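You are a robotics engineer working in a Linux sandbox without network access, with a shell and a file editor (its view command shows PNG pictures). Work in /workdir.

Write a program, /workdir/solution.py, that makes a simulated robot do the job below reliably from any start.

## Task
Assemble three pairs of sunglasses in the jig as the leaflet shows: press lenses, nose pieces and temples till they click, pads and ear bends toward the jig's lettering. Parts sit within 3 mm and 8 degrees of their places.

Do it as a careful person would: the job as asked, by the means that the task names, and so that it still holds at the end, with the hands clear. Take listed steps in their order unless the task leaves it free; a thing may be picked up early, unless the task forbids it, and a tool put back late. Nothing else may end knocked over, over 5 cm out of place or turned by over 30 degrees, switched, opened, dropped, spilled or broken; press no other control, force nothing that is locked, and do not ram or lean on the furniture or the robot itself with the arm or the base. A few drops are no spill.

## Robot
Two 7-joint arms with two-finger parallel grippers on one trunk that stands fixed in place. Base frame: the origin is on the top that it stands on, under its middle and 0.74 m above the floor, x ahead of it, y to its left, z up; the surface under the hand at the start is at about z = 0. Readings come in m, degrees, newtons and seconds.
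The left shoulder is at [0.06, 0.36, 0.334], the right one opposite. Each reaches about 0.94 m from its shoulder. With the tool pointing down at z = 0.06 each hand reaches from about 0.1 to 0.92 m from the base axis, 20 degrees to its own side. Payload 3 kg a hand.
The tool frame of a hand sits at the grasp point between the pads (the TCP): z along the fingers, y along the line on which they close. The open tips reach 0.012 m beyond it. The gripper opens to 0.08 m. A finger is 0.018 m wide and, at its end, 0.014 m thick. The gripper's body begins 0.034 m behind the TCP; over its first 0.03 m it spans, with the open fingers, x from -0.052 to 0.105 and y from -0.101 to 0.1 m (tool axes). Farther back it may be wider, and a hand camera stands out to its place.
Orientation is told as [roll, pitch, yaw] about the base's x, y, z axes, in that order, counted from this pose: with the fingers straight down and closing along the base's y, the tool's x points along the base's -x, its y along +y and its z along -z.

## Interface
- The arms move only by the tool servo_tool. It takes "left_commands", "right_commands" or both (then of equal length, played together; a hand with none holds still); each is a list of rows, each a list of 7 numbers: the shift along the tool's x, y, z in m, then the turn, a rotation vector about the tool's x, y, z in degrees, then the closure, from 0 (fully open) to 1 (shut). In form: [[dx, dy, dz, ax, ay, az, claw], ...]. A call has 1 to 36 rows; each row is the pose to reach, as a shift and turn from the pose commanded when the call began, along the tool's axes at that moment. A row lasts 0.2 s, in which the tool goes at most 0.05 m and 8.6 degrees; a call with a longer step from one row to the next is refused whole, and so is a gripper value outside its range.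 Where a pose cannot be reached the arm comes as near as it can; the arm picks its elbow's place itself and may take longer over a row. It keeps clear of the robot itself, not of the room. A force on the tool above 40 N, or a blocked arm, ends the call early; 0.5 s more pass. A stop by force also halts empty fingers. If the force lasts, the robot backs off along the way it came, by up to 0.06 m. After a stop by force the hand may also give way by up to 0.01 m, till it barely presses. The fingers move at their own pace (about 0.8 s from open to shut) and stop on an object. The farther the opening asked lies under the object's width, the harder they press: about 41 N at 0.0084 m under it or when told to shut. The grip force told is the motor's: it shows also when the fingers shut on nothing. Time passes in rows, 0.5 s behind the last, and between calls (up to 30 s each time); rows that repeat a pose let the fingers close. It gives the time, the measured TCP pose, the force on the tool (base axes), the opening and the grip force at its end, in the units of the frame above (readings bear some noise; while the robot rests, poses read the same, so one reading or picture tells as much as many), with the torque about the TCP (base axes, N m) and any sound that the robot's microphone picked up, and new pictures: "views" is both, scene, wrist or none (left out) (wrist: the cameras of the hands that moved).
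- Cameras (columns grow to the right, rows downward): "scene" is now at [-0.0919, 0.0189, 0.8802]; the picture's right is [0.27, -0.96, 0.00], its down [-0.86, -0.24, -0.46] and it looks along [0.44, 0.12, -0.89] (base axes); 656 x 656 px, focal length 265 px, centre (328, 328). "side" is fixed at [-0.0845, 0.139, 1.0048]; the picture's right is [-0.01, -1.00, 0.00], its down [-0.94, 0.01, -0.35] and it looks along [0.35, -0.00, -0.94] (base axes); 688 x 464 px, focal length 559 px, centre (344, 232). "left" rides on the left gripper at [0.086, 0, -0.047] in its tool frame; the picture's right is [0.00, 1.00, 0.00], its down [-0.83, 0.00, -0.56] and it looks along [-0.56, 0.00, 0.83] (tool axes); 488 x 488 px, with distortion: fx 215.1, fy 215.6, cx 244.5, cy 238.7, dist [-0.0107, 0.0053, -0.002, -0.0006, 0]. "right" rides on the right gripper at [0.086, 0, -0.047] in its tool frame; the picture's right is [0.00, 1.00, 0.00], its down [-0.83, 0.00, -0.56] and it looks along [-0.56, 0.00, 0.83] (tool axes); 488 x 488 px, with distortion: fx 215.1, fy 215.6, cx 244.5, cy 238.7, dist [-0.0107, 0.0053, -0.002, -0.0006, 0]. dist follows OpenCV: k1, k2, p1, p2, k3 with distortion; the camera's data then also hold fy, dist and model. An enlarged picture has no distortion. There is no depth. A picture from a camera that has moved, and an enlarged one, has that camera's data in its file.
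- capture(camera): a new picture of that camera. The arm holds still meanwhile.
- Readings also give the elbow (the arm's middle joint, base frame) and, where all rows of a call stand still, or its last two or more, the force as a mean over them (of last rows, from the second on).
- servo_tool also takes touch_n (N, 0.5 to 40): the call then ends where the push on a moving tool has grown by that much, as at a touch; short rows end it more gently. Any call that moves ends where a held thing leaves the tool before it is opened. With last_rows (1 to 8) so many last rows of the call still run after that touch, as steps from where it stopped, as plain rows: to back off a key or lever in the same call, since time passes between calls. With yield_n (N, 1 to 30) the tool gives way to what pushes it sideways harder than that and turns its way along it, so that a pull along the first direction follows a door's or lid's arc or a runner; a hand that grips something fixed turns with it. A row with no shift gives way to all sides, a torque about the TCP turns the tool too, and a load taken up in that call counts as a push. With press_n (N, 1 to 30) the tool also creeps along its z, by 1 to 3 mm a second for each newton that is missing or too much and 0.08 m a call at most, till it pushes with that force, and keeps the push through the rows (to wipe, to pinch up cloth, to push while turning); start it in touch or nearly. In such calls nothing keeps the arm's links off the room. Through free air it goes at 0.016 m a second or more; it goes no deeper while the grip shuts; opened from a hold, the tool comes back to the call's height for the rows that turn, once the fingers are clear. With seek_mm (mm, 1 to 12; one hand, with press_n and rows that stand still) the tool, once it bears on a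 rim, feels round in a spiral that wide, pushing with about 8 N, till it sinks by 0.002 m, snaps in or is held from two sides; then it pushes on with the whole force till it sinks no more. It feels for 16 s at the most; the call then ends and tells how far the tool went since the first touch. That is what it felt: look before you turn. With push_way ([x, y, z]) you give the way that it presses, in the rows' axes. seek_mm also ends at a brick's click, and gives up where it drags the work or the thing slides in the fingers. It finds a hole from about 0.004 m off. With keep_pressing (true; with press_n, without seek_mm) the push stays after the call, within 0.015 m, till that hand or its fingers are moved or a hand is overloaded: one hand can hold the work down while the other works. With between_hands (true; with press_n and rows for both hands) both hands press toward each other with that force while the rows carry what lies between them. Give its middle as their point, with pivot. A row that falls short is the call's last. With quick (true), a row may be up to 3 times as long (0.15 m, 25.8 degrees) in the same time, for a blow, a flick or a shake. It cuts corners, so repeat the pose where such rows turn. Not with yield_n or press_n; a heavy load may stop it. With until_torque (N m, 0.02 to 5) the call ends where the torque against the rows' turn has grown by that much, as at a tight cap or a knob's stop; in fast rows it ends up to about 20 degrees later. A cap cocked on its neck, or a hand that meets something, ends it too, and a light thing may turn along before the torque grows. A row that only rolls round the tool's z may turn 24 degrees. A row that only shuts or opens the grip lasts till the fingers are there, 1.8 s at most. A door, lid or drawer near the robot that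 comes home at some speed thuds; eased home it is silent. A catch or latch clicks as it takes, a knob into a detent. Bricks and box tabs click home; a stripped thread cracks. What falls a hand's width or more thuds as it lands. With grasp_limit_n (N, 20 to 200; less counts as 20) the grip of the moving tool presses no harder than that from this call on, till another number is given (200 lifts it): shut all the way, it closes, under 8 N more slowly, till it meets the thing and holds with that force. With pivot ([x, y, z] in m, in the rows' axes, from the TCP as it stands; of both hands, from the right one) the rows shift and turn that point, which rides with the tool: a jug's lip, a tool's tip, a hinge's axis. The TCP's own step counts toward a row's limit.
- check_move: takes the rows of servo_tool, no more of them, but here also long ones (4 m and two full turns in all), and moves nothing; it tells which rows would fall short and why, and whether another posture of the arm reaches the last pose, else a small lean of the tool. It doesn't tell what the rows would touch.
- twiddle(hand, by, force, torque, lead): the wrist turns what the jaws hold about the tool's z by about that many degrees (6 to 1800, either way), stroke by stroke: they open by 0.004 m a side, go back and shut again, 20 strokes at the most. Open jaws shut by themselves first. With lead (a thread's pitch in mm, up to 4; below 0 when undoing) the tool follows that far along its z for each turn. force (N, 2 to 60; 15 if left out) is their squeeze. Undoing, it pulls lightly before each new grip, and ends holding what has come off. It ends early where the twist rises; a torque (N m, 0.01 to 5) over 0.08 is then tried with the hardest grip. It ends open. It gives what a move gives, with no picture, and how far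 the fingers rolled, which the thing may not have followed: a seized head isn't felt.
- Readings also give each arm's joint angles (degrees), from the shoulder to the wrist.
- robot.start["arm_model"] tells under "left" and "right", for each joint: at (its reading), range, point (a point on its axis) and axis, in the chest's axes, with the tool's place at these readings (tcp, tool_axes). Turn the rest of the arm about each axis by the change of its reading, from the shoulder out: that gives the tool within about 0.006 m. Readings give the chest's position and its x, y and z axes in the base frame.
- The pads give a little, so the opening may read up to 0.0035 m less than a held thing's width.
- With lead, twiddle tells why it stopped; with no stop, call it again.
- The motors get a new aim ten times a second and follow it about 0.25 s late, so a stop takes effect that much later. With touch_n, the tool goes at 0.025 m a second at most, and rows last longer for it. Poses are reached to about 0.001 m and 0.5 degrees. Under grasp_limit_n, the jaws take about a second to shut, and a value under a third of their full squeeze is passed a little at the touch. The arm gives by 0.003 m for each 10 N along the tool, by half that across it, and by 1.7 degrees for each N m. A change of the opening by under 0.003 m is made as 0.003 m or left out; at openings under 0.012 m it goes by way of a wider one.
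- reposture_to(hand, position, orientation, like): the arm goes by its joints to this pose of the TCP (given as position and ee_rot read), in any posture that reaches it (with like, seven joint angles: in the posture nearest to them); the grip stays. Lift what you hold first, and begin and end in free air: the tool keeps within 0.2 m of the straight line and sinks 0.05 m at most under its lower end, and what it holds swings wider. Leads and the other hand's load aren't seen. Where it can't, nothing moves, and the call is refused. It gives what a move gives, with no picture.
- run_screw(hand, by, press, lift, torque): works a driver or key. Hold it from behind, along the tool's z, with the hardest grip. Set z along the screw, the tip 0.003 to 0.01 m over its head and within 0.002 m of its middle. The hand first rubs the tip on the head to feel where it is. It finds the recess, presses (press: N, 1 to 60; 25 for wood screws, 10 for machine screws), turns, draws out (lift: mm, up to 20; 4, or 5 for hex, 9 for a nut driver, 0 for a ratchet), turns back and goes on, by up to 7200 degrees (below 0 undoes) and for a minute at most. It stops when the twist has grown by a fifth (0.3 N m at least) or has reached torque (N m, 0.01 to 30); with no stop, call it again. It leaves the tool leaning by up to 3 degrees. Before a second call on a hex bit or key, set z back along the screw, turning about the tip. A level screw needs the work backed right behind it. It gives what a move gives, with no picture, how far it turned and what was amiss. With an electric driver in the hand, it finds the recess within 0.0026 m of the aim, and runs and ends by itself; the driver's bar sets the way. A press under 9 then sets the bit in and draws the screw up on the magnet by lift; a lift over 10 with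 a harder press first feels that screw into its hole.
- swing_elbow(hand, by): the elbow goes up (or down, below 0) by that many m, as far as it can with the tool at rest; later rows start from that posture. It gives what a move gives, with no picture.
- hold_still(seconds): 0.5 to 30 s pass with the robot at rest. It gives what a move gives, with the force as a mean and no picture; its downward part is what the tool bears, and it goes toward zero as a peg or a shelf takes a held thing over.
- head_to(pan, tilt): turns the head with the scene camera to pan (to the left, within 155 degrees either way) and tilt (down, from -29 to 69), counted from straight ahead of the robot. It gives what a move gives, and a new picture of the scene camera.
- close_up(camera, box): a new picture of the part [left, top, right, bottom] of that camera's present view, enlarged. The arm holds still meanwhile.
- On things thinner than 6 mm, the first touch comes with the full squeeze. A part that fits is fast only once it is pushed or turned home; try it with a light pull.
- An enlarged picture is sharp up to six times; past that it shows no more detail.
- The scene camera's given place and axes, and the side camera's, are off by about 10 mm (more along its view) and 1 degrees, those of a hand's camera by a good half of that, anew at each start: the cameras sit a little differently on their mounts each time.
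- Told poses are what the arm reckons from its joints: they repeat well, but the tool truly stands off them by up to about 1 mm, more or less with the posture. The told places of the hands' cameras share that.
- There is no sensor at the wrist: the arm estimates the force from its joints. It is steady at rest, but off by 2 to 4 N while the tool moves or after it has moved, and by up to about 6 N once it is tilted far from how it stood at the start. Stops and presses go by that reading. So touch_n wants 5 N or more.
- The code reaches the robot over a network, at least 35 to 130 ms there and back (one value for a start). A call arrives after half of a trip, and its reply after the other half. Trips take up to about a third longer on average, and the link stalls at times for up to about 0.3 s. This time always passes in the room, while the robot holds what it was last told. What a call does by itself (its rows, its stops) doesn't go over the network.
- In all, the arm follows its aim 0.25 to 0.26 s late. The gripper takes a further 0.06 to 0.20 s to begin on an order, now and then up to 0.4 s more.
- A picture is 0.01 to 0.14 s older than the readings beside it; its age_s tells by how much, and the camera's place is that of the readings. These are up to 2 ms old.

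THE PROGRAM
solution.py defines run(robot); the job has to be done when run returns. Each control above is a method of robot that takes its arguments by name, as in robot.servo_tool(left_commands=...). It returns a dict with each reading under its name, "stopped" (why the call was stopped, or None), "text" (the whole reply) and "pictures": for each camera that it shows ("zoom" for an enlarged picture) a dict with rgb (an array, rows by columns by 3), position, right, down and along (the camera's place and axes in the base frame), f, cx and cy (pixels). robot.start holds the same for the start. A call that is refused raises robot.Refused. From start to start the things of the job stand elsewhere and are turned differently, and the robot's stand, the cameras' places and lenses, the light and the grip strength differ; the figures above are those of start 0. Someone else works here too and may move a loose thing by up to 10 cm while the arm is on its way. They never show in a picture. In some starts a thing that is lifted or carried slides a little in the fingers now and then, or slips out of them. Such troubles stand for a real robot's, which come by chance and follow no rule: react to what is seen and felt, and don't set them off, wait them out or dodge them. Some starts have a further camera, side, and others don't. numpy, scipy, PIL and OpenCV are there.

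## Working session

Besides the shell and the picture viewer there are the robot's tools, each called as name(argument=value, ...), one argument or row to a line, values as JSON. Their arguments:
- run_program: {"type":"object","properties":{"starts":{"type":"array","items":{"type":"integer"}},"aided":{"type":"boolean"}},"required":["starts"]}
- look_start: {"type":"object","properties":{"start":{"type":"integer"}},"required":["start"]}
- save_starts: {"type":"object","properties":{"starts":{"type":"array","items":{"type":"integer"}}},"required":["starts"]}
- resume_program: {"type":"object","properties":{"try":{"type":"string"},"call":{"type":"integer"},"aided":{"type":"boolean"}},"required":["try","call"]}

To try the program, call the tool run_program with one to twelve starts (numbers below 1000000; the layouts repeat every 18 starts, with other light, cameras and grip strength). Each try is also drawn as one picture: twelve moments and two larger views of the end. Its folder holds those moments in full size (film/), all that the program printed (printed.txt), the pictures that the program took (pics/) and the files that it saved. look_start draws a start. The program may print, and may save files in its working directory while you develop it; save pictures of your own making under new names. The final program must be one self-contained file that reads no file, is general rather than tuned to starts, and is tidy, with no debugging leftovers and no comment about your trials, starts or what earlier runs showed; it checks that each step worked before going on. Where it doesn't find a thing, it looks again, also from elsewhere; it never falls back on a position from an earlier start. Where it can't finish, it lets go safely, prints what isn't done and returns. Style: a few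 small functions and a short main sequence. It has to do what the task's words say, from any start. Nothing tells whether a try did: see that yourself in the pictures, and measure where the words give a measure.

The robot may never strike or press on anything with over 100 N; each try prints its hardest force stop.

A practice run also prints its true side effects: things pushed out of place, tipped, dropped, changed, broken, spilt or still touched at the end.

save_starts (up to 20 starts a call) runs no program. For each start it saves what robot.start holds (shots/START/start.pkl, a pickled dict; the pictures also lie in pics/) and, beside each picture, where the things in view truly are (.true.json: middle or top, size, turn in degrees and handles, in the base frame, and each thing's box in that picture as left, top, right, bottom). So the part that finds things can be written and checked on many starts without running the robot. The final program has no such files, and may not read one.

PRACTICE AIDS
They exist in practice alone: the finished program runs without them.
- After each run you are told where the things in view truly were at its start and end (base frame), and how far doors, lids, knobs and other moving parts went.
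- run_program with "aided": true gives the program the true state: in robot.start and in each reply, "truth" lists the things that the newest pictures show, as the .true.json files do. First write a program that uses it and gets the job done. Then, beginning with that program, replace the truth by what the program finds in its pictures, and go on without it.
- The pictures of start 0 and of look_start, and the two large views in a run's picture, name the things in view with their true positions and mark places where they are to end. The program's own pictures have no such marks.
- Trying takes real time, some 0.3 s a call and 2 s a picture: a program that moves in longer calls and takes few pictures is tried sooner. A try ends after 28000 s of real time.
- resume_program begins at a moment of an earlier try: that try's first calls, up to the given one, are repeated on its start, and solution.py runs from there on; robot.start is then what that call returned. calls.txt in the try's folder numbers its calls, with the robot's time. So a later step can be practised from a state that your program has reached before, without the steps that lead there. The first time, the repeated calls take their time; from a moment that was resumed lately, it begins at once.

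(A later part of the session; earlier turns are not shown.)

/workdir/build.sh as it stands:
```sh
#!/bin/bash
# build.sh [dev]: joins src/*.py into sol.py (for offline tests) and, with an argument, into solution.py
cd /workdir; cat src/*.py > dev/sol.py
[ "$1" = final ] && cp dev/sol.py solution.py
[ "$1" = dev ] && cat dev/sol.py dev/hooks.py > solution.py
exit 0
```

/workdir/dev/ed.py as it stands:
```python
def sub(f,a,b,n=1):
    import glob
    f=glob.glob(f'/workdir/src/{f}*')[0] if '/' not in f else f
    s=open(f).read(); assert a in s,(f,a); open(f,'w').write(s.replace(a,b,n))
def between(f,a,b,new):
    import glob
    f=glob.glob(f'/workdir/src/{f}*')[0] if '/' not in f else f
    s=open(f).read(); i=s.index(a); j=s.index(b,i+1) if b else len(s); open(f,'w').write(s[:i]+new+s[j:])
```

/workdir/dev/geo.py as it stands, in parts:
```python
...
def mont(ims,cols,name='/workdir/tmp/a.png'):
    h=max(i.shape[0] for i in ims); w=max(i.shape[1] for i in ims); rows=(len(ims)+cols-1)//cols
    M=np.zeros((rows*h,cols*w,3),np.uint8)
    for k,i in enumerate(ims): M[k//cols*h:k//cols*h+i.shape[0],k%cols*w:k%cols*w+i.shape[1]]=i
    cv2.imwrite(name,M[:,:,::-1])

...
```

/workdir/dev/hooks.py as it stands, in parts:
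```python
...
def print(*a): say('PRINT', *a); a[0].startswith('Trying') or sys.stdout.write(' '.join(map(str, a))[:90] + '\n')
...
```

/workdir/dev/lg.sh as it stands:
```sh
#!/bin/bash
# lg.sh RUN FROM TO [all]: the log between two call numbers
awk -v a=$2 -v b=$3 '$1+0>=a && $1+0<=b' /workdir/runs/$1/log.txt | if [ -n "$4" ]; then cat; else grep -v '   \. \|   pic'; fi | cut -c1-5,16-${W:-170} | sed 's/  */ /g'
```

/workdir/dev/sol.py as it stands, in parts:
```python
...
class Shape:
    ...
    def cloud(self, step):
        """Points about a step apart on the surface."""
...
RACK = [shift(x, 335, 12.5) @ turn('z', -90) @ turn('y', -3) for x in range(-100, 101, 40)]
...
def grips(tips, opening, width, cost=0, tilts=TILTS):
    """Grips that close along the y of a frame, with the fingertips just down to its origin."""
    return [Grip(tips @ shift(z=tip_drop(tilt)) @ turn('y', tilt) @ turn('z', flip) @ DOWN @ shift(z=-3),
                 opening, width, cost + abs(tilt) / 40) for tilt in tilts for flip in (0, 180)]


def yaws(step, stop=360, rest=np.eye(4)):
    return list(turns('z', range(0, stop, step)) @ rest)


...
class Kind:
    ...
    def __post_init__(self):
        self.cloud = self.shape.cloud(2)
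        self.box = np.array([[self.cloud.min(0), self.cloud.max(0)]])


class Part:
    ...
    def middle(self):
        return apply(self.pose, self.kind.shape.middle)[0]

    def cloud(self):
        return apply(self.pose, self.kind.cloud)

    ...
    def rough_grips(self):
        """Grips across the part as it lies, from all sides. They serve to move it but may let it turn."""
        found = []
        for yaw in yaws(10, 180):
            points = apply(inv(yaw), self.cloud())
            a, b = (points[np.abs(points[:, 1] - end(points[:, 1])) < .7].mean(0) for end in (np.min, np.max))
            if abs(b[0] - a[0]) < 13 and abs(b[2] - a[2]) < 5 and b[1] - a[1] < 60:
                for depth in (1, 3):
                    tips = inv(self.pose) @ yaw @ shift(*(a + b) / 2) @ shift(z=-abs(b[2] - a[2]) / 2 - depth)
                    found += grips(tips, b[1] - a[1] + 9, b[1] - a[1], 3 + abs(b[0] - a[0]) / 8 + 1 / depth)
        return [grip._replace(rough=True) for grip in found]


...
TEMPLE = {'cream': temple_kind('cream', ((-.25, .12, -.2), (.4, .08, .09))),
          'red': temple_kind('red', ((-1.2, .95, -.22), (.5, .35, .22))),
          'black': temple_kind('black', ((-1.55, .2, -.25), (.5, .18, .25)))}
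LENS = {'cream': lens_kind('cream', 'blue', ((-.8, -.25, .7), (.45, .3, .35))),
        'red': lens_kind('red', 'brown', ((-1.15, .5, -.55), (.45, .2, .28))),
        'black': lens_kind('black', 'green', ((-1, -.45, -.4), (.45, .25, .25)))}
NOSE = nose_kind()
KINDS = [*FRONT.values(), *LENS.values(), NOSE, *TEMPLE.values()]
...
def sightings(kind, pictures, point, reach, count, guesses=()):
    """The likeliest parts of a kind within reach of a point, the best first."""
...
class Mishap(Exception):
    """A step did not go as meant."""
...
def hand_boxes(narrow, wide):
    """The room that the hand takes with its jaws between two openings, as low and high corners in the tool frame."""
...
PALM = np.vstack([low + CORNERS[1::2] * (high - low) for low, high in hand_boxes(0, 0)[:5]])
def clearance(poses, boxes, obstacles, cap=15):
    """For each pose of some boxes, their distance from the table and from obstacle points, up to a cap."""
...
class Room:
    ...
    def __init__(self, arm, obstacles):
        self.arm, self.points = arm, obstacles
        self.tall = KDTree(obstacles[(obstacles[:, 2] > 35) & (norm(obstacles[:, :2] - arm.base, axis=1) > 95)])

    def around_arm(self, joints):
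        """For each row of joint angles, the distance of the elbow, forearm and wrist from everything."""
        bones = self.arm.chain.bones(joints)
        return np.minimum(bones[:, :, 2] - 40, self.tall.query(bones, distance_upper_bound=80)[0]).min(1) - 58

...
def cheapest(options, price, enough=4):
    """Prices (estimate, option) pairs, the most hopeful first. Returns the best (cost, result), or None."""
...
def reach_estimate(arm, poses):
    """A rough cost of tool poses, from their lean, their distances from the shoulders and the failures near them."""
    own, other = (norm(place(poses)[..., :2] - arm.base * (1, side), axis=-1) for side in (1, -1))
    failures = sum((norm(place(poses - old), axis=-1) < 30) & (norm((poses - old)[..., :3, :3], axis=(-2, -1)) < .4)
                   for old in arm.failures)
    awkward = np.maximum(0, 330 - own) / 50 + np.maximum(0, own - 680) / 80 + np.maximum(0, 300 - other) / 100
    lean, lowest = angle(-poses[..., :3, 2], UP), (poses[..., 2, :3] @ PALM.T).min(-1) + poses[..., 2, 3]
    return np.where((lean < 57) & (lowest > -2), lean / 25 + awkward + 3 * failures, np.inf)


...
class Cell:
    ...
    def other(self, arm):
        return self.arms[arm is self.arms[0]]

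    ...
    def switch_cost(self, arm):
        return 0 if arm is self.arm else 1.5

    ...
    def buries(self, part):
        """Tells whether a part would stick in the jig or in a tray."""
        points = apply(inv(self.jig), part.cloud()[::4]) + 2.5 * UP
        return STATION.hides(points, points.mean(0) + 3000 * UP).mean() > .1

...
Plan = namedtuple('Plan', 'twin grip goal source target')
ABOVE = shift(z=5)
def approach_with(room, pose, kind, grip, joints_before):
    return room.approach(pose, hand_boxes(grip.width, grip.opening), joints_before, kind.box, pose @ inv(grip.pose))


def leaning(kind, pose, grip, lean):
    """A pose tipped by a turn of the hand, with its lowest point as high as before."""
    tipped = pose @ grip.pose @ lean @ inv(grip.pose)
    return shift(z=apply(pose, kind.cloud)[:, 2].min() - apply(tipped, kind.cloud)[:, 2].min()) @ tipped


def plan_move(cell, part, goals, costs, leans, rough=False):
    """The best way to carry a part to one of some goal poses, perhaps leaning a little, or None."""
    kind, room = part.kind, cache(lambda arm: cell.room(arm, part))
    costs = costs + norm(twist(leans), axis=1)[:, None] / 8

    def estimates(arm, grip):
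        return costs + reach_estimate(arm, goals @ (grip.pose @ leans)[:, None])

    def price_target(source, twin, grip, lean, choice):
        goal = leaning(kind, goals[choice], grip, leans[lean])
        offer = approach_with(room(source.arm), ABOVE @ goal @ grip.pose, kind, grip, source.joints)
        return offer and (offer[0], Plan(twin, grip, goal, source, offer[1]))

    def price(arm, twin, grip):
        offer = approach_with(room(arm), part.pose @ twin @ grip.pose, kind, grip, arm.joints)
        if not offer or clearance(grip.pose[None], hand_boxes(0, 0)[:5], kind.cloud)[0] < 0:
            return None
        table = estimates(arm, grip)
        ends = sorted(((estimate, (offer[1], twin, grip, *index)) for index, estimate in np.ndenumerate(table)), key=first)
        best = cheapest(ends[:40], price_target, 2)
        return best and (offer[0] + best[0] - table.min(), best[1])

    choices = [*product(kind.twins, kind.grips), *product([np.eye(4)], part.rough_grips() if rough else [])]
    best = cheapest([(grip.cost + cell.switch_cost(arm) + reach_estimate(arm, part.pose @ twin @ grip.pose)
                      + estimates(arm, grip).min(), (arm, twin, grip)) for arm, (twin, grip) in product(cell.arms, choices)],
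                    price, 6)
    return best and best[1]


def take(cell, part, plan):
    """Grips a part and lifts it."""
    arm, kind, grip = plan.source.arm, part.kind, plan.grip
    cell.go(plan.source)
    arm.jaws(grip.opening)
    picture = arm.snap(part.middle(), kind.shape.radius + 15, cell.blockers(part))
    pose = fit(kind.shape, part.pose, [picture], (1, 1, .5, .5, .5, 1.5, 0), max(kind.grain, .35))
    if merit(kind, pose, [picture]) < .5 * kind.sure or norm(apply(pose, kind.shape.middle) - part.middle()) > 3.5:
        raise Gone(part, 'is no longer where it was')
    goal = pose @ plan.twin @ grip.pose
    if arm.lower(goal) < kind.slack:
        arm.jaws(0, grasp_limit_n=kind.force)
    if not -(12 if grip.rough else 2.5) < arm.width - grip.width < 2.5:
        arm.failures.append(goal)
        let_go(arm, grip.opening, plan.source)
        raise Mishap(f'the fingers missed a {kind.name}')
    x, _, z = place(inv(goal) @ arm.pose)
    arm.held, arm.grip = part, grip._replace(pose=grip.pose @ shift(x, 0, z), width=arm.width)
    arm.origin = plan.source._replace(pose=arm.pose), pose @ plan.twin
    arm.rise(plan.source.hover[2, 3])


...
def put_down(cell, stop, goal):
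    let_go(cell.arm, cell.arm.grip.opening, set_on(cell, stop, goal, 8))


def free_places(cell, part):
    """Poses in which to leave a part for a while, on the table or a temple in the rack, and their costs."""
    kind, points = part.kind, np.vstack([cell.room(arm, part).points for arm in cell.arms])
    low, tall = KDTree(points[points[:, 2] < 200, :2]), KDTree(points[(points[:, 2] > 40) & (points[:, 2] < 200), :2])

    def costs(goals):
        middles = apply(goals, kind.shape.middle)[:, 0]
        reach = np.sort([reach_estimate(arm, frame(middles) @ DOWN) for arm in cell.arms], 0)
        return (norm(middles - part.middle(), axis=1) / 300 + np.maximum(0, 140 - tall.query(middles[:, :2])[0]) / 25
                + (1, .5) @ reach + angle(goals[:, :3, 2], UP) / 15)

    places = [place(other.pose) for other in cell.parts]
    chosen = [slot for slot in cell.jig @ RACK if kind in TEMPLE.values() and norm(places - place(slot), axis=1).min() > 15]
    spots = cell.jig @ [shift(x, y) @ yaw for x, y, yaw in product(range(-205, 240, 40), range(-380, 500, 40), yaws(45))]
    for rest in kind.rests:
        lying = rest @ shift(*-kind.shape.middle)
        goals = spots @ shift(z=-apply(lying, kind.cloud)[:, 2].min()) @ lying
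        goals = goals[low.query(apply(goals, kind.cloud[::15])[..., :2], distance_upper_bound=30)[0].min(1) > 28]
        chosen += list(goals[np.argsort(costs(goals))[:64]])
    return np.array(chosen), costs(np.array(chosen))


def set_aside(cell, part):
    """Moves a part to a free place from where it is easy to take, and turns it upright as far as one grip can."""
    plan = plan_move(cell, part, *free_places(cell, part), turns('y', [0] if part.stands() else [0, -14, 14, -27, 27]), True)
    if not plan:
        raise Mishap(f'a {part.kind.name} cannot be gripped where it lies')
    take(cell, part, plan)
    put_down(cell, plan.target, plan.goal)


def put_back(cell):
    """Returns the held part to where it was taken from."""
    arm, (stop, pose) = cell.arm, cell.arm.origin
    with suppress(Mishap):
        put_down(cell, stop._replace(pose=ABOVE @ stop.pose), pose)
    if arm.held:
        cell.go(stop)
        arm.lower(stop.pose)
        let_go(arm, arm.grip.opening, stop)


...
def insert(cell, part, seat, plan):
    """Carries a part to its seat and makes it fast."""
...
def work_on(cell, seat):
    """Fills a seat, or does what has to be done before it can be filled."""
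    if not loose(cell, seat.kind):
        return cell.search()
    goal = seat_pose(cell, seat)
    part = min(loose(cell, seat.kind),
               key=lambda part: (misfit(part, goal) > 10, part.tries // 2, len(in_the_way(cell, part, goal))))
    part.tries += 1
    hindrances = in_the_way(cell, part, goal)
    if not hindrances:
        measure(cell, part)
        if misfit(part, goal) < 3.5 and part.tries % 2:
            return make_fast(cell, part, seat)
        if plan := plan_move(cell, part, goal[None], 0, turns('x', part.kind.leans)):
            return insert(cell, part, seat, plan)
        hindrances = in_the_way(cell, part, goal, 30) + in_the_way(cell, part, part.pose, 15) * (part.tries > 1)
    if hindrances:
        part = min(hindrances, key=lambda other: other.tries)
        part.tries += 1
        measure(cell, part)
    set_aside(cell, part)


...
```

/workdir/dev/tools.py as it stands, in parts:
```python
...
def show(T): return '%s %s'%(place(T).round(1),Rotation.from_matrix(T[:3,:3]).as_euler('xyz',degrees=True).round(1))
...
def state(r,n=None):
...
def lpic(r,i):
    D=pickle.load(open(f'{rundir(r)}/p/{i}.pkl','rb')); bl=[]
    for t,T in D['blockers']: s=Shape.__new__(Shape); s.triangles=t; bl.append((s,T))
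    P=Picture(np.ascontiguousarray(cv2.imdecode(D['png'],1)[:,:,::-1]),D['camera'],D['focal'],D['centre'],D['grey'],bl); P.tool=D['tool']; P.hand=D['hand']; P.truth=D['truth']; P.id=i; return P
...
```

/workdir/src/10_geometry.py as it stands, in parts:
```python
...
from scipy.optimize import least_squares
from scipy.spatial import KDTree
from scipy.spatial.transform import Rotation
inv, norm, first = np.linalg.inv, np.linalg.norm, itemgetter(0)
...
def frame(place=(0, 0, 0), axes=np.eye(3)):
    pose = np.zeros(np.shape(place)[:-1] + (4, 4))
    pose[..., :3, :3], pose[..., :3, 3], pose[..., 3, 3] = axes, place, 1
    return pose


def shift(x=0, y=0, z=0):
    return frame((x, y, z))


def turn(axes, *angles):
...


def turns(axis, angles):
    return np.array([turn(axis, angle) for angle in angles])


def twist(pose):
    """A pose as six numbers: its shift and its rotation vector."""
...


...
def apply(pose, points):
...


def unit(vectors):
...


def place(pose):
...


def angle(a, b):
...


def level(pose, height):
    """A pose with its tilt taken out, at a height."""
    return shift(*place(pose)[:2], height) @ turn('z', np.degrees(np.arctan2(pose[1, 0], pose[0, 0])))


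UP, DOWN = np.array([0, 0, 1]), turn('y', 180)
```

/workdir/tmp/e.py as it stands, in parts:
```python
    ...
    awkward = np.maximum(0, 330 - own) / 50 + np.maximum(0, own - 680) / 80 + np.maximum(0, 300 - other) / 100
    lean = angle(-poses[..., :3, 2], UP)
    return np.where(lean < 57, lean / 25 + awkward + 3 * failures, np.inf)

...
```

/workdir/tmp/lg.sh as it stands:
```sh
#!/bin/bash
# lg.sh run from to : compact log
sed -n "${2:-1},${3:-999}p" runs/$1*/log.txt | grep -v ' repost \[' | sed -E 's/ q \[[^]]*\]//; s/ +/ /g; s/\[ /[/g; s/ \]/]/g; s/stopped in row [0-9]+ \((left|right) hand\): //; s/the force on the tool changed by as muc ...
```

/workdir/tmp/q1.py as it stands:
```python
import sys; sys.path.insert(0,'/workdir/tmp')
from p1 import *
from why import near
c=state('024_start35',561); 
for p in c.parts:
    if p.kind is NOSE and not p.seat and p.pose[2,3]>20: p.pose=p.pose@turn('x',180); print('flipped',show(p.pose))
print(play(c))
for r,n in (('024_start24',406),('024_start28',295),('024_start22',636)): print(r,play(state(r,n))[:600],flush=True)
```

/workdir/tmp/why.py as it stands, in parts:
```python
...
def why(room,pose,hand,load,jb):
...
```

```bash
cd /workdir && export OMP_NUM_THREADS=1 && python - <<'E'
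import sys; sys.path.insert(0,'dev')
from ed import *
between('80','def plan_move(','def take(','''def plan_move(cell, part, goals, leans, costs=0, rough=False):
    """The best way to carry a part to one of some goal poses with one of some leans, or None."""
    kind, room = part.kind, cache(lambda arm: cell.room(arm, part))
    costs = costs + norm(twist(leans), axis=1)[:, None] / 8

    def estimates(arm, grip):
        return costs + reach_estimate(arm, goals @ (grip.pose @ leans)[:, None])

    def price_target(source, twin, grip, lean, choice):
        goal = leaning(kind, goals[choice], grip, leans[lean])
        offer = approach_with(room(source.arm), ABOVE @ goal @ grip.pose, kind, grip, source.joints)
        return offer and (offer[0], Plan(twin, grip, goal, source, offer[1]))

    def price(arm, twin, grip):
        pose = part.pose @ twin @ grip.pose
        offer = approach_with(room(arm), pose, kind, grip, arm.joints)
        if not offer or clearance(pose[None], hand_boxes(0, 0)[:5], part.cloud())[0] < 0:
            return None
        table = estimates(arm, grip)
        ends = zip(*np.unravel_index(np.argsort(table, None)[:40], table.shape))
        best = cheapest([(table[end], (offer[1], twin, grip, *end)) for end in ends], price_target, 2)
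        return best and (offer[0] + best[0] - table.min(), best[1])

    choices = [*product(kind.twins, kind.grips), *product([np.eye(4)], part.rough_grips() if rough else [])]
    options = [(grip.cost + cell.switch_cost(arm) + reach_estimate(arm, part.pose @ twin @ grip.pose), (arm, twin, grip))
               for arm, (twin, grip) in product(cell.arms, choices)]
    best = cheapest([(cost + estimates(arm, grip).min(), (arm, twin, grip))
                     for cost, (arm, twin, grip) in options if cost < np.inf], price, 6)
    return best and best[1]


''')
between('80','def free_places(','def put_back(','''def free_places(cell, part):
    """Poses in which to leave a part for a while, on the table or a temple in the rack.

    Each comes with its cost and with the lean from which the part still falls into it."""
    kind, points = part.kind, np.vstack([cell.room(arm, part).points for arm in cell.arms])
    low, tall = KDTree(points[points[:, 2] < 200, :2]), KDTree(points[(points[:, 2] > 40) & (points[:, 2] < 200), :2])

    def best(goals, steadiness):
        middles = apply(goals, kind.shape.middle)[:, 0]
        reach = np.sort([reach_estimate(arm, frame(middles) @ DOWN) for arm in cell.arms], 0)
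        costs = (norm(middles - part.middle(), axis=1) / 500 + np.maximum(0, 150 - tall.query(middles[:, :2])[0]) / 25
                 + np.maximum(0, 60 - low.query(middles[:, :2])[0]) / 40 + (1, .5) @ reach + angle(goals[:, :3, 2], UP) / 12)
        return [(goals[k], costs[k], steadiness) for k in np.argsort(costs)[:48]]

    places, chosen = [place(other.pose) for other in cell.parts], []
    slots = [slot for slot in cell.jig @ RACK if norm(places - place(slot), axis=1).min() > 15]
    if slots and kind in TEMPLE.values():
        chosen += best(np.array(slots), 0)
    spots = cell.jig @ [shift(x, y) @ yaw for x, y, yaw in product(range(-245, 240, 40), range(-380, 500, 40), yaws(45))]
    for rest in kind.rests:
        lying = rest @ shift(*-kind.shape.middle)
        length, width, height = np.ptp(apply(lying, kind.cloud), axis=0)
        goals = spots @ shift(z=-apply(lying, kind.cloud)[:, 2].min()) @ lying
        goals = goals[low.query(apply(goals, kind.cloud[::15])[..., :2], distance_upper_bound=30)[0].min(1) > 28]
        chosen += best(goals, .7 * np.degrees(np.arctan(min(length, width) / height)))
    return map(np.array, zip(*chosen))


def set_aside(cell, part):
    """Moves a part to a free place from where it is easy to take, and turns it upright as far as one grip can."""
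    goals, costs, steadiness = free_places(cell, part)
    leans = np.arange(-40, 41, 10)
    plan = plan_move(cell, part, goals, turns('y', leans), np.where(abs(leans[:, None]) > steadiness, np.inf, costs), True)
    if not plan:
        raise Mishap(f'a {part.kind.name} cannot be gripped where it lies')
    take(cell, part, plan)
    put_down(cell, plan.target, plan.goal)


''')
sub('80',"goal[None], 0, turns('x', part.kind.leans))","goal[None], turns('x', part.kind.leans))")
sub('40',"found += grips(tips, b[1] - a[1] + 9, b[1] - a[1], 3 + abs(b[0] - a[0]) / 8 + 1 / depth)","found += grips(tips, b[1] - a[1] + 9, b[1] - a[1], 3 + abs(b[0] - a[0]) / 8 + 1 / depth,\n                                   (-54, -46, -35, -24, -12, 0, 12, 24, 35, 46, 54))")
E
./build.sh; time timeout 550 python tmp/q1.py
```

```text
flipped [373.6 -79.2  24.9] [-179.8    1.1   -0.7]
13s pR:0/1c3r(aside -161,143 up179) pR:9/10c2 pR:0/0c3r(aside -161,136 up179) pR:0/0c3r(aside -161,136 up179) pR:0/0c3r(aside -161,136 up179) pR:0/0c3r(aside -161,136 up179) pR:0/0c3r(aside -161,136 up179) pR:0/0c3r(aside -161,136 up179) pR:0/0c3r(aside -161,136 up179) pR:0/0c3r(aside -161,136 up179) pR:0/0c3r(aside -161,136 up179) pR:0/0c3r(aside -161,136 up179) pR:0/0c3r(aside -161,136 up179) pR:0/0c3r(aside -161,136 up179) STOP gave up on a nose piece
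024_start24 22s lL:6/0 lL:40/40 pR:0/0c4rw5(aside 235,-344 up90) pR:0/0c3r(aside 235,-344 up90) pR:6/0 pR:1/0c2 pR:0/0c3r(aside 198,-343 up90) pR:0/0c4r(aside 195,-344 up90) pR:0/0c3r(aside 195,-344 up90) pR:0/0c3r(aside 195,-344 up90) pR:0/0c3r(aside 195,-344 up90) pR:0/0c3r(aside 195,-344 up90) pR:0/0c3r(aside 195,-344 up90) pR:0/0c3r(aside 195,-344 up90) pR:0/0c3r(aside 195,-344 up90) pR:0/0c3r(aside 195,-344 up90) pR:0/0c3r(aside 195,-344 up90) pR:0/0c3r(aside 195,-344 up90) STOP gave up on a nose piece
024_start28 14s lR:33/30 lR:1/0 lR:3/0 lR:7/0 lR:2/0 pL:0/7c5r(aside -159,-340 up0) pR:0/0 pL:20/20 pL:0/0 tL:27/30 tL:36/40 tL:17/20fw5 tL:17/20fw5 tL:7/10 tL:7/10
024_start22 2s tR:7/10 tR:7/10 tR:6/10 tR:2/0
real	0m52.765s
user	0m52.639s
sys	0m0.092s
```

```bash
cd /workdir && export OMP_NUM_THREADS=1 && python - <<'E'
import sys; sys.path.insert(0,'dev')
from ed import *
sub('80',"angle(goals[:, :3, 2], UP) / 12)","angle(goals[:, :3, 2], UP) / 6)")
E
./build.sh; sed -i "s/(('024_start24',406),('024_start28',295),('024_start22',636))/(('024_start24',406),)/" tmp/q1.py; time timeout 550 python tmp/q1.py
```

```text
flipped [373.6 -79.2  24.9] [-179.8    1.1   -0.7]
14s pR:0/1c3r(aside -161,143 up179) pR:9/10c2 pR:0/0c3r(aside -161,136 up179) pR:0/0c3r(aside -161,136 up179) pR:0/0c3r(aside -161,136 up179) pR:0/0c3r(aside -161,136 up179) pR:0/0c3r(aside -161,136 up179) pR:0/0c3r(aside -161,136 up179) pR:0/0c3r(aside -161,136 up179) pR:0/0c3r(aside -161,136 up179) pR:0/0c3r(aside -161,136 up179) pR:0/0c3r(aside -161,136 up179) pR:0/0c3r(aside -161,136 up179) pR:0/0c3r(aside -161,136 up179) STOP gave up on a nose piece
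024_start24 26s lL:6/0 lL:40/40 pR:0/0c4r(aside 238,-336 up90) pR:24/36c5r(aside 230,-381 up29) pR:6/0 pR:1/0c2 pR:0/0 tL:6/10 tL:26/30 tL:6/10fw5 tL:17/20fw5 tL:16/20fw5 tL:3/0
real	0m41.282s
user	0m41.087s
sys	0m0.167s
```

```bash
cd /workdir && export OMP_NUM_THREADS=1 && cat > tmp/q2.py <<'E'
import sys; sys.path.insert(0,'/workdir/tmp')
from why import *
def diag(c,p):
    print(show(inv(c.jig)@p.pose))
    t=time.time(); G,C,S=free_places(c,p); ls=np.arange(-40,41,10); L=turns('y',ls); print(set(S.round())); C=np.where(abs(ls[:,None])>S,np.inf,C)
    R=p.rough_grips()
    for a in c.arms[1:]:
        room=c.room(a,p); ok=Counter(); n=0
        for g in R:
            T=p.pose@g.pose; E=reach_estimate(a,G@(g.pose@L)[:,None])+C
            E[:,np.abs(G[:,2,:3]@p.pose[2,:3])>.7]=np.inf
            if np.isfinite(E).any() and n<16 and np.isfinite(reach_estimate(a,T)):
                w=why(room,T,hand_boxes(g.width,g.opening),(NOSE.box,inv(g.pose)),a.joints)
                n+=1; i,j=np.unravel_index(E.argmin(),E.shape); goal=leaning(NOSE,G[j],g,L[i]); U=ABOVE@goal@g.pose
                print(a.name[0],w,show(inv(c.jig)@T@DOWN),'%.1f w%.1f'%(g.cost,g.width),'%.1f'%E.min(),ls[i],show(inv(c.jig)@U@DOWN),why(room,U,hand_boxes(g.width,g.opening),(NOSE.box,inv(g.pose)),a.joints))
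c=state('024_start35',561)
p=[p for p in c.parts if p.kind is NOSE and not p.seat and p.pose[2,3]>20][0]; p.pose=p.pose@turn('x',180); diag(c,p)
p.pose=c.jig@shift(-161,-136,4.8)@turn('x',180); diag(c,p)
E
time python tmp/q2.py
```

```text
[ 9.   1.1 24.3] [-179.8    1.1   -0.8]
{np.float64(18.0), np.float64(45.0)}
[-161.  -136.     4.8] [180.   0.   0.]
{np.float64(18.0), np.float64(45.0)}
real	0m1.726s
user	0m1.675s
sys	0m0.044s
```

```bash
cd /workdir && export OMP_NUM_THREADS=1 && python - <<'E'
import sys; sys.path.insert(0,'dev')
from ed import *
sub('80',"""        length, width, height = np.ptp(apply(lying, kind.cloud), axis=0)
        goals = spots @ shift(z=-apply(lying, kind.cloud)[:, 2].min()) @ lying
""","""        x, y, z = apply(lying, kind.cloud).T
        goals = spots @ shift(z=-z.min()) @ lying
""")
sub('80',"np.arctan(min(length, width) / height)))","np.arctan(min(np.ptp(x), np.ptp(y)) / 2 / (z.mean() - z.min()))))")
E
./build.sh; time python tmp/q2.py;  time timeout 550 python tmp/q1.py
```

```text
[ 9.   1.1 24.3] [-179.8    1.1   -0.8]
{np.float64(24.0), np.float64(45.0), np.float64(46.0), np.float64(23.0)}
r post r-2/j8/q-1 r-2/j9/q-25 r-2/j8/q-13 r-2/j8/q4 [ 2.7  2.4 36.1] [   0.    54.  -120.2] 5.4 w23.0 16.4 20 [-172.   130.5   16.3] [ 12.2 -15.5  42.8] snug-2.0
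r post r-4/j8/q-1 r-4/j9/q-25 r-4/j8/q-13 r-4/j8/q4 [ 2.7  2.4 34.1] [   0.    54.  -120.2] 4.7 w23.0 16.4 20 [-170.6  131.9   15.7] [ 12.2 -15.5  42.8] snug-2.7
r snug-2.0 [ 3.1  2.4 35.7] [   0.    54.  -110.2] 5.7 w22.5 16.2 20 [-172.   131.    16.2] [  1.8 -15.8  45.6] OK0.8
r OK2.4 [ 3.2  2.7 36.2] [   0.    46.  -110.2] 5.5 w22.5 16.6 20 [-172.3  130.7   16.1] [  1.9 -23.8  45.4] OK2.2
r snug-0.4 [ 3.4  3.1 36.3] [  0.  -35.   69.8] 5.3 w22.5 17.0 -20 [-172.5  130.6   15.8] [  -2.1   34.8 -135.1] OK2.9
r snug-2.7 [ 3.1  2.4 33.7] [   0.    54.  -110.2] 5.1 w22.5 16.2 20 [-170.6  132.5   15.6] [  1.8 -15.8  45.6] OK0.8
r OK2.5 [ 3.2  2.7 34.2] [   0.    46.  -110.2] 4.9 w22.5 16.6 20 [-170.9  132.2   15.4] [  1.9 -23.8  45.4] OK2.2
r snug-1.5 [ 3.4  3.1 34.3] [  0.  -35.   69.8] 4.6 w22.5 17.0 -20 [-171.1  132.1   15.1] [  -2.1   34.8 -135.1] post r0/j7/q10 r-53/j7/q-50 r0/j7/q0 r0/j7/q-9 r-52/j8/q-49 r0/j7/q-3 r-52/j8/q-49 r0/j7/q0 r-40/j7/q-53
r snug-7.3 [ 3.5  2.3 36.4] [   0.    54.  -100.2] 6.1 w21.7 16.3 20 [-172.8  130.8   16.5] [ -8.6 -15.7  48.5] snug-0.1
r OK1.6 [ 3.6  3.  37. ] [  0.  -35.   79.8] 5.6 w21.7 17.0 -20 [-173.1  130.3   16. ] [  10.1   34.4 -128.1] snug-7.2
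r snug-8.6 [ 3.5  2.3 34.4] [   0.    54.  -100.2] 5.4 w21.7 16.3 20 [-171.4  132.2   15.8] [ -8.6 -15.7  48.5] snug-0.8
r OK1.6 [ 3.6  3.  35. ] [  0.  -35.   79.8] 4.9 w21.7 17.0 -20 [-171.7  131.7   15.4] [  10.1   34.4 -128.1] snug-5.5
r snug-7.9 [ 3.9 -1.4 36. ] [  0.   54.  -90.2] 5.4 w20.7 16.6 20 [-173.6  132.2   19.3] [-19.  -15.   51.3] snug-1.7
r snug-7.9 [ 4.   3.5 36. ] [ 0.  54.  89.8] 5.4 w20.7 16.5 20 [-172.8  131.4   19.3] [ 17.5 -14.8  39.2] snug-1.1
r snug-9.4 [ 3.9 -1.4 34. ] [  0.   54.  -90.2] 4.7 w20.7 16.6 20 [-172.3  133.7   18.7] [-19.  -15.   51.3] snug-2.3
r snug-9.1 [ 4.   3.5 34. ] [ 0.  54.  89.8] 4.7 w20.7 16.5 20 [-171.4  132.8   18.7] [ 17.5 -14.8  39.2] snug-1.8
[-161.  -136.     4.8] [180.   0.   0.]
{np.float64(24.0), np.float64(45.0), np.float64(46.0), np.float64(23.0)}
flipped [373.6 -79.2  24.9] [-179.8    1.1   -0.7]
10s pR:46/23c5r(aside -170,140 up109) pR:9/10c2 pL:24/36c5r(aside -160,142 up29) pL:0/0 tL:6/10 tL:3/0 tR:6/10 tR:6/10 tR:6/10 tR:3/0
024_start24 24s lL:6/0 lL:40/40 pR:0/0c4r(aside 231,-336 up90) pR:24/26c5r(aside 230,-341 up39) pR:6/0 pR:1/0c2 pR:0/0 tL:6/10 tL:26/30 tL:6/10fw5 tL:17/20fw5 tL:16/20fw5 tL:3/0
real	0m2.208s
user	0m2.139s
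sys	0m0.068s

real	0m35.317s
user	0m35.071s
sys	0m0.240s
```

```bash
cd /workdir && export OMP_NUM_THREADS=1 && python - <<'E'
import sys; sys.path.insert(0,'dev')
from ed import *
between('80','def leaning(','def plan_move(','''def leaning(kind, poses, grip, leans):
    """Poses tipped by each of some turns of the hand, with the part's lowest point as high as before."""
    tipped = poses @ (grip.pose @ leans @ inv(grip.pose))[:, None]
    tipped[..., 2, 3] += lowest(poses, kind.hull) - lowest(tipped, kind.hull)
    return tipped


''')
sub('80',"return costs + reach_estimate(arm, goals @ (grip.pose @ leans)[:, None])","return costs + reach_estimate(arm, leaning(kind, goals, grip, leans) @ grip.pose)")
sub('80',"goal = leaning(kind, goals[choice], grip, leans[lean])","goal = leaning(kind, goals[[choice]], grip, leans[[lean]])[0, 0]")
sub('60',"""    lean, lowest = angle(-poses[..., :3, 2], UP), (poses[..., 2, :3] @ PALM.T).min(-1) + poses[..., 2, 3]
    return np.where((lean < 57) & (lowest > -2), lean""","""    lean = angle(-poses[..., :3, 2], UP)
    return np.where((lean < 57) & (lowest(poses, PALM) > 0), lean""")
sub('10','''def level(''','''def lowest(poses, points):
    return (poses[..., 2, :3] @ points.T).min(-1) + poses[..., 2, 3]


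def level(''')
sub('40',"""        self.box = np""","""        self.hull = self.cloud[ConvexHull(self.cloud).vertices]
        self.box = np""")
sub('10',"import KDTree","import ConvexHull, KDTree")
sub('/workdir/tmp/q2.py',"E=reach_estimate(a,G@(g.pose@L)[:,None])+C","E=reach_estimate(a,leaning(NOSE,G,g,L)@g.pose)+C")
sub('/workdir/tmp/q2.py',"goal=leaning(NOSE,G[j],g,L[i])","goal=leaning(NOSE,G,g,L)[i,j]")
E
./build.sh; python -c "
import sys; sys.path.insert(0,'dev'); from tools import *; print([len(k.hull) for k in KINDS])"; time python tmp/q2.py | tail -14;  time timeout 550 python tmp/q1.py
```

```text
[81, 81, 87, 154, 144, 152, 38, 38, 38, 38]
[-161.  -136.     4.8] [180.   0.   0.]
{np.float64(24.0), np.float64(45.0), np.float64(46.0), np.float64(23.0)}
r snug-30.0 [-166.8 -134.6   16.8] [   0.    46.  -110.2] 5.5 w22.5 16.6 20 [-153.    21.1   16.3] [  2.8 -24.  178.9] snug-4.6
r snug-31.4 [-166.8 -134.6   14.8] [   0.    46.  -110.2] 4.8 w22.5 16.6 20 [-155.    21.1   15.6] [  2.8 -24.  178.9] snug-4.8
r snug-20.6 [-166.5 -134.5   17. ] [   0.    46.  -100.2] 5.8 w21.7 16.6 20 [-152.8   20.9   16.2] [  -8.1  -23.8 -176.7] snug-7.1
r snug-20.6 [-166.5 -134.5   15. ] [   0.    46.  -100.2] 5.1 w21.7 16.6 20 [-154.8   20.9   15.5] [  -8.1  -23.8 -176.7] snug-7.4
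r snug-12.8 [-166.  -138.2   17. ] [  0.   46.  -90.2] 5.2 w20.7 16.8 20 [-152.8   19.3   19.2] [ -19.   -22.8 -172.4] snug-8.0
r post r-10/j9/q0 r-10/j10/q20 r-10/j10/q-17 r-10/j9/q0 r-10/j9/q3 [-166.  -133.9   17. ] [ 0.  46.  89.8] 5.2 w20.7 16.8 20 [-152.8   20.7   19.1] [ 19.3 -22.8 172.3] snug-3.4
r snug-11.4 [-166.  -138.2   15. ] [  0.   46.  -90.2] 4.5 w20.7 16.8 20 [-154.8   19.3   18.6] [ -19.   -22.8 -172.4] snug-8.6
r post r-12/j9/q0 r-12/j10/q20 r-12/j10/q-17 r-12/j9/q0 r-12/j9/q3 [-166.  -133.9   15. ] [ 0.  46.  89.8] 4.5 w20.7 16.8 20 [-154.8   20.7   18.5] [ 19.3 -22.8 172.3] snug-4.6
r post r-11/j10/q0 r-11/j11/q20 r-11/j10/q-17 r-11/j10/q2 r-11/j10/q3 [-166.3 -138.1   16.7] [-0.  46.  99.8] 5.7 w21.7 16.6 20 [-153.1   19.1   15.6] [  8.5 -23.8 176.6] snug-4.5
r post r-13/j10/q0 r-13/j11/q20 r-13/j10/q-17 r-13/j10/q2 r-13/j10/q3 [-166.3 -138.1   14.7] [-0.  46.  99.8] 5.1 w21.7 16.6 20 [-155.1   19.1   14.9] [  8.5 -23.8 176.6] snug-5.5
r post r-11/j10/q1 r-11/j11/q21 r-11/j10/q-16 r-11/j11/q19 r-11/j10/q3 [-166.6 -137.9   16.6] [ -0.   46.  109.8] 5.4 w22.5 16.6 20 [-153.2   18.9   15.7] [  -2.4  -24.  -179. ] snug-6.7
r post r-13/j10/q1 r-13/j11/q21 r-13/j10/q-16 r-13/j11/q23 r-13/j10/q3 [-166.6 -137.9   14.6] [ -0.   46.  109.8] 4.7 w22.5 16.6 20 [-155.2   18.9   15. ] [  -2.4  -24.  -179. ] snug-7.9
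flipped [373.6 -79.2  24.9] [-179.8    1.1   -0.7]
11s pR:46/23c5r(aside -170,140 up109) pR:9/10c2 pR:24/36c5r(aside -163,144 up29) pR:0/0 tR:6/10 tR:3/0 tR:6/10 tR:6/10 tR:6/10 tR:3/0
024_start24 23s lL:6/0 lL:40/40 pR:0/0c4r(aside 231,-336 up90) pR:24/26c5r(aside 230,-341 up39) pR:6/0 pR:1/0c2 pR:0/0 tL:6/10 tL:26/30 tL:6/10fw5 tL:17/20fw5 tL:16/20fw5 tL:3/0
real	0m2.419s
user	0m2.364s
sys	0m0.056s

real	0m35.013s
user	0m34.796s
sys	0m0.204s
```

```bash
cd /workdir && export OMP_NUM_THREADS=1 && python - <<'E'
import sys; sys.path.insert(0,'dev')
from ed import *
sub('60',"(obstacles[:, 2] > 35) & (norm","(obstacles[:, 2] > 23) & (norm")
sub('60',"bones[:, :, 2] - 40,","bones[:, :, 2] - 25,")
E
./build.sh; python tmp/q2.py | tail -8; cat tmp/v.py; W=170 dev/lg.sh 024_start18 370 470 | grep -v "^ *[0-9]* *[0-9]* *[0-9]* *\. " | head -50; python tmp/v.py 024_start18 93 94 95 96
```

```text
r snug-12.8 [-166.  -138.2   17. ] [  0.   46.  -90.2] 5.2 w20.7 16.8 20 [-152.8   19.3   19.2] [ -19.   -22.8 -172.4] snug-8.0
r OK1.6 [-166.  -133.9   17. ] [ 0.  46.  89.8] 5.2 w20.7 16.8 20 [-152.8   20.7   19.1] [ 19.3 -22.8 172.3] snug-3.4
r snug-11.4 [-166.  -138.2   15. ] [  0.   46.  -90.2] 4.5 w20.7 16.8 20 [-154.8   19.3   18.6] [ -19.   -22.8 -172.4] snug-8.6
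r OK1.7 [-166.  -133.9   15. ] [ 0.  46.  89.8] 4.5 w20.7 16.8 20 [-154.8   20.7   18.5] [ 19.3 -22.8 172.3] snug-4.6
r OK2.0 [-166.3 -138.1   16.7] [-0.  46.  99.8] 5.7 w21.7 16.6 20 [-153.1   19.1   15.6] [  8.5 -23.8 176.6] snug-4.5
r OK2.1 [-166.3 -138.1   14.7] [-0.  46.  99.8] 5.1 w21.7 16.6 20 [-155.1   19.1   14.9] [  8.5 -23.8 176.6] snug-5.5
r OK2.3 [-166.6 -137.9   16.6] [ -0.   46.  109.8] 5.4 w22.5 16.6 20 [-153.2   18.9   15.7] [  -2.4  -24.  -179. ] snug-6.7
r OK2.4 [-166.6 -137.9   14.6] [ -0.   46.  109.8] 4.7 w22.5 16.6 20 [-155.2   18.9   15. ] [  -2.4  -24.  -179. ] snug-7.9
import sys; sys.path.insert(0,'/workdir/dev')
from tools import *
r=sys.argv[1]; ids=list(map(int,sys.argv[2:])); sc=1 if len(ids)<=6 else .7
mont([annotated(r,i,sc) for i in ids],min(len(ids),3 if len(ids)<=6 else 4),labels=ids)
 370 sight green lens [92] 0.42 0.38 0.37 0.37 0.35 0.34 0.33 0.28 0.28 0.28 0.27 0.27 0.25 0.23 0.23 0.23 0.19 0.15 0.14 0.13 [ 74. -32.5 32. ][ 0.2 0.7 
 374 sight green lens [93, 94] 0.56 0.53 0.51 0.50 0.49 0.48 0.48 0.47 0.46 0.45 0.44 0.43 0.42 0.41 0.41 0.40 0.39 0.39 0.37 0.35 0.33 0.22 [ 72. -34.5 8
 374 SEARCHED missing []
 374 WORK green lens black (0, -33, 2.6)
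 379 sight green lens [95, 96] 0.48 0.47 0.47 0.46 0.46 0.46 0.46 0.45 0.45 0.44 0.43 0.41 0.41 0.41 0.38 0.35 0.32 0.28 0.27 0.26 0.24 0.22 [ 73.6 -34.9 8
 379 plan green lens None
 379 ASIDE green lens
 379 plan green lens None
 379 PRINT Trying again: a green lens cannot be gripped where it lies.
 380 WORK green lens black (0, -33, 2.6)
 385 sight green lens [97, 98] 0.49 0.48 0.48 0.48 0.48 0.48 0.47 0.47 0.47 0.47 0.46 0.46 0.44 0.44 0.42 0.40 0.38 0.36 0.34 0.30 0.26 0.21 [ 73. -37. 13
 385 plan green lens None
 385 ASIDE green lens
 385 plan green lens None
 385 PRINT Trying again: a green lens cannot be gripped where it lies.
 386 WORK green lens black (0, 33, 2.6)
 391 sight green lens [99, 100] 0.73 0.73 0.73 0.73 0.73 0.73 0.73 0.72 0.72 0.72 0.72 0.72 0.72 0.72 0.44 0.44 0.40 0.39 0.34 0.33 0.27 0.22 [ -72.3 -169.4 
 391 plan green lens left cost 0.0 open 50 pick [ -72.2 -169.3 35.3][ -0.3 -0.4 -89.1] put [73.8 32.9 32.1][ 0. -0. -90.3]
 395 fit green lens [101] [ -72.8 -170.1 23.4][0.2 0.2 0.9] d [-0.5 -0.7 -0.4 0.6 -0.2 0. ] sup 0.93
 403 fit black front [102] [72.7 -0.4 13. ][-0. -0.1 -0.3] d [-1. -0.3 0. -0. -0.1 0. ] sup 0.58
 404 fit green lens [103] [74.4 33.3 60.2][-0.1 0.1 -0.2] d [ 0.5 -0.2 0.1 -0.2 -0. 0.2] sup 0.77
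 404 fit green lens [103] [74.4 33.5 60.3][-0. -0.1 -0.3] d [ 0.5 0. 0.2 -0.1 -0.2 0.2] sup 0.79
 404 HOLD green lens [ 0.1 -0.5 0.1 0. 0.2 0.2]
 407 GAP green lens 4.3
 419 PRESSED green lens True
 419 DONE green lens [72.8 32.6 15.6][-0. -0.1 -0.3]
 419 WORK green lens black (0, -33, 2.6)
 423 sight green lens [104, 105] 0.51 0.51 0.49 0.48 0.48 0.48 0.46 0.46 0.45 0.45 0.45 0.41 0.40 0.40 0.37 0.33 0.27 0.25 0.25 0.24 0.24 0.23 [ 74.5 -34.8 
 423 plan green lens None
 423 ASIDE green lens
 423 plan green lens None
 423 PRINT Trying again: a green lens cannot be gripped where it lies.
 424 WORK green lens black (0, -33, 2.6)
 429 sight green lens [106, 107] 0.49 0.48 0.47 0.47 0.47 0.46 0.46 0.45 0.45 0.42 0.42 0.42 0.41 0.41 0.40 0.38 0.37 0.34 0.27 0.26 0.24 0.22 [ 74.3 -35.1 
 429 plan green lens None
 429 ASIDE green lens
 429 plan green lens None
 429 PRINT Trying again: a green lens cannot be gripped where it lies.
 430 WORK green lens black (0, -33, 2.6)
 434 sight green lens [108, 109] 0.52 0.51 0.50 0.48 0.48 0.48 0.48 0.47 0.47 0.47 0.47 0.47 0.44 0.42 0.42 0.41 0.38 0.37 0.26 0.25 0.24 0.22 [ 74.5 -34.9 
 434 plan green lens None
 434 ASIDE green lens
 434 plan green lens None
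 434 PRINT Trying again: a green lens cannot be gripped where it lies.
 435 WORK green lens black (0, -33, 2.6)
 440 sight green lens [110, 111] 0.52 0.49 0.48 0.48 0.47 0.47 0.47 0.47 0.47 0.46 0.45 0.43 0.41 0.40 0.40 0.38 0.38 0.36 0.24 0.24 0.23 0.22 [ 74.6 -35. 
 440 plan green lens None
 440 ASIDE green lens
 440 plan green lens None
 440 PRINT Trying again: a green lens cannot be gripped where it lies.
```

View /workdir/tmp/a.png

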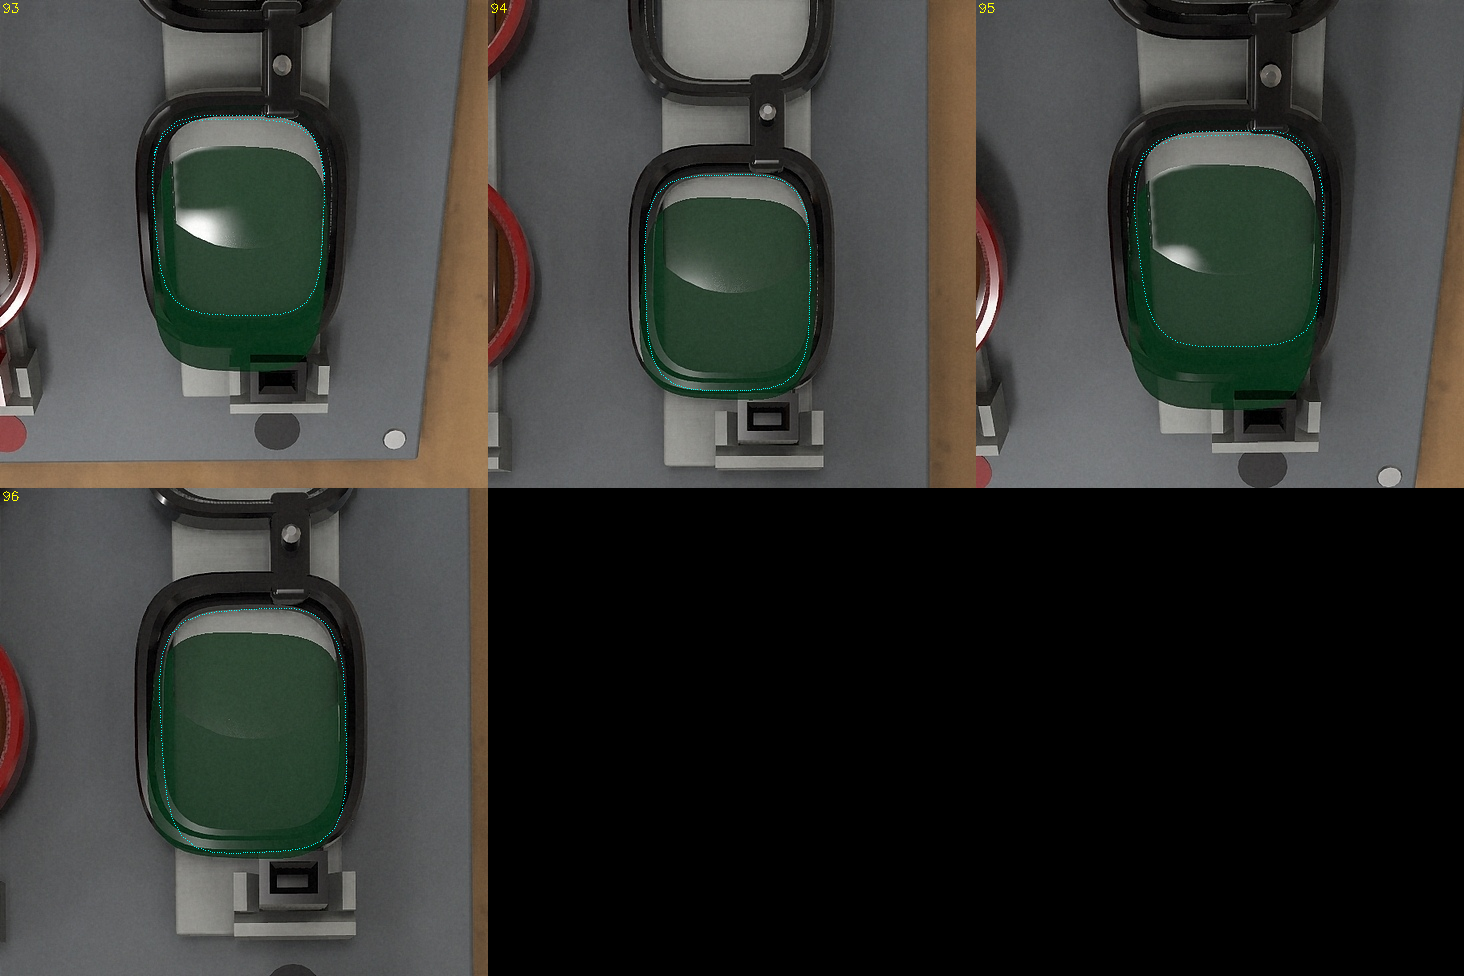

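```bash
cd /workdir && export OMP_NUM_THREADS=1 && cat > tmp/q4.py <<'E'
import sys; sys.path.insert(0,'/workdir/tmp')
from why import *
r='024_start18'; c=state(r,374); k=LENS['black']
def chroma(P):
    logs=np.log(P.image/P.grey+.03).astype(np.float32); tr=logs@np.array([[1,0],[-1,-1],[0,1]],np.float32); return tr
ims=[]
for ids in ((93,94),(95,96),(97,98),(104,105)):
    Ps=[lpic(r,i) for i in ids]; t=[t for t in Ps[0].truth if 'green' in t['name']]; t=min(t,key=lambda t:norm(np.array(t['centre'])*1e3-apply(c.jig,(72,-33,20))[0])); C=np.array(t['centre'])*1e3
    print(ids,apply(inv(c.jig),C),t['tilt'])
    for p in sightings(k,Ps,C,20,1)[:12]: print('  %.2f'%p.merit,p.middle()-C,int(angle(p.pose[:3,2],UP)),c.buries(p))
    for P in Ps[:1]:
        tr=chroma(P); d=unit(np.array(k.tint[0][1:])); ims+= [P.image,np.clip((tr@d)*300,0,255).astype(np.uint8)]
mont(ims,4)
E
python tmp/q4.py
```

```text
(93, 94) [[ 70.79 -40.42  19.91]] 15
  0.54 [  1.2    5.9  -10.81] 13 True
  0.50 [ 1.13  5.6  -9.69] 8 True
  0.49 [ 1.16  5.63 -9.55] 9 True
  0.48 [  1.18   8.58 -11.62] 9 True
  0.47 [ 0.85  5.84 -0.27] 15 False
  0.46 [ 1.41  3.56 -5.11] 26 True
  0.45 [  1.73   5.69 -11.49] 13 True
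  0.42 [  1.77   3.69 -18.63] 7 True
  0.42 [ 0.93  2.34 -0.12] 22 False
  0.41 [  3.78   3.82 -13.6 ] 23 True
  0.40 [  3.79   3.85 -13.29] 24 True
  0.40 [ 1.58  4.85 -6.34] 1 False
(95, 96) [[ 70.79 -40.42  19.91]] 15
  0.48 [  1.95   5.64 -10.97] 12 True
  0.47 [  1.94   5.6  -11.08] 12 True
  0.47 [  1.93   5.6  -11.1 ] 12 True
  0.47 [  1.93   5.59 -11.08] 11 True
  0.46 [  1.94   5.59 -11.07] 11 True
  0.45 [ 2.52  4.8  -7.55] 1 False
  0.45 [  1.72   8.33 -11.88] 9 True
  0.45 [  1.86   7.7  -14.81] 20 True
  0.44 [ 1.05  2.88 -3.99] 23 True
  0.44 [ 0.84  4.6  -6.39] 1 False
  0.42 [ 1.6   5.29 -0.02] 18 False
  0.42 [  3.7    4.3  -10.85] 25 True
(97, 98) [[ 70.79 -40.42  19.91]] 15
  0.49 [  2.06   5.41 -11.33] 13 True
  0.49 [  1.91   5.61 -10.8 ] 11 True
  0.48 [0.98 0.88 3.99] 5 False
  0.48 [  2.66   5.44 -11.2 ] 12 True
  0.47 [  2.36   5.38 -11.36] 13 True
  0.47 [  1.28   5.6  -11.11] 11 True
  0.47 [  1.79   5.45 -11.11] 12 True
  0.47 [  1.3    5.55 -10.96] 12 True
  0.46 [ 0.8   4.52 -5.86] 2 False
  0.46 [ 1.04  2.91 -4.08] 24 True
  0.45 [  1.8    7.7  -14.58] 20 True
  0.43 [  1.55   3.33 -15.43] 2 True
(104, 105) [[ 71.79 -41.42  19.91]] 16
  0.49 [  0.54   6.59 -11.32] 12 True
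  0.49 [  0.49   9.46 -11.68] 8 True
  0.48 [  0.53   6.75 -11.41] 11 True
  0.47 [  1.09   6.55 -11.03] 11 True
  0.46 [ 0.04  9.21 -1.93] 18 False
  0.45 [ 2.21  4.3  -6.25] 28 True
  0.43 [  0.91   6.61 -11.04] 12 True
  0.43 [  0.75   9.44 -11.96] 8 True
  0.42 [  1.18   8.25 -15.79] 22 True
  0.40 [ 0.52  5.68 -8.33] 2 True
  0.40 [-0.18  3.33 -3.38] 25 True
  0.39 [ 0.16 10.04 -8.03] 1 True
```

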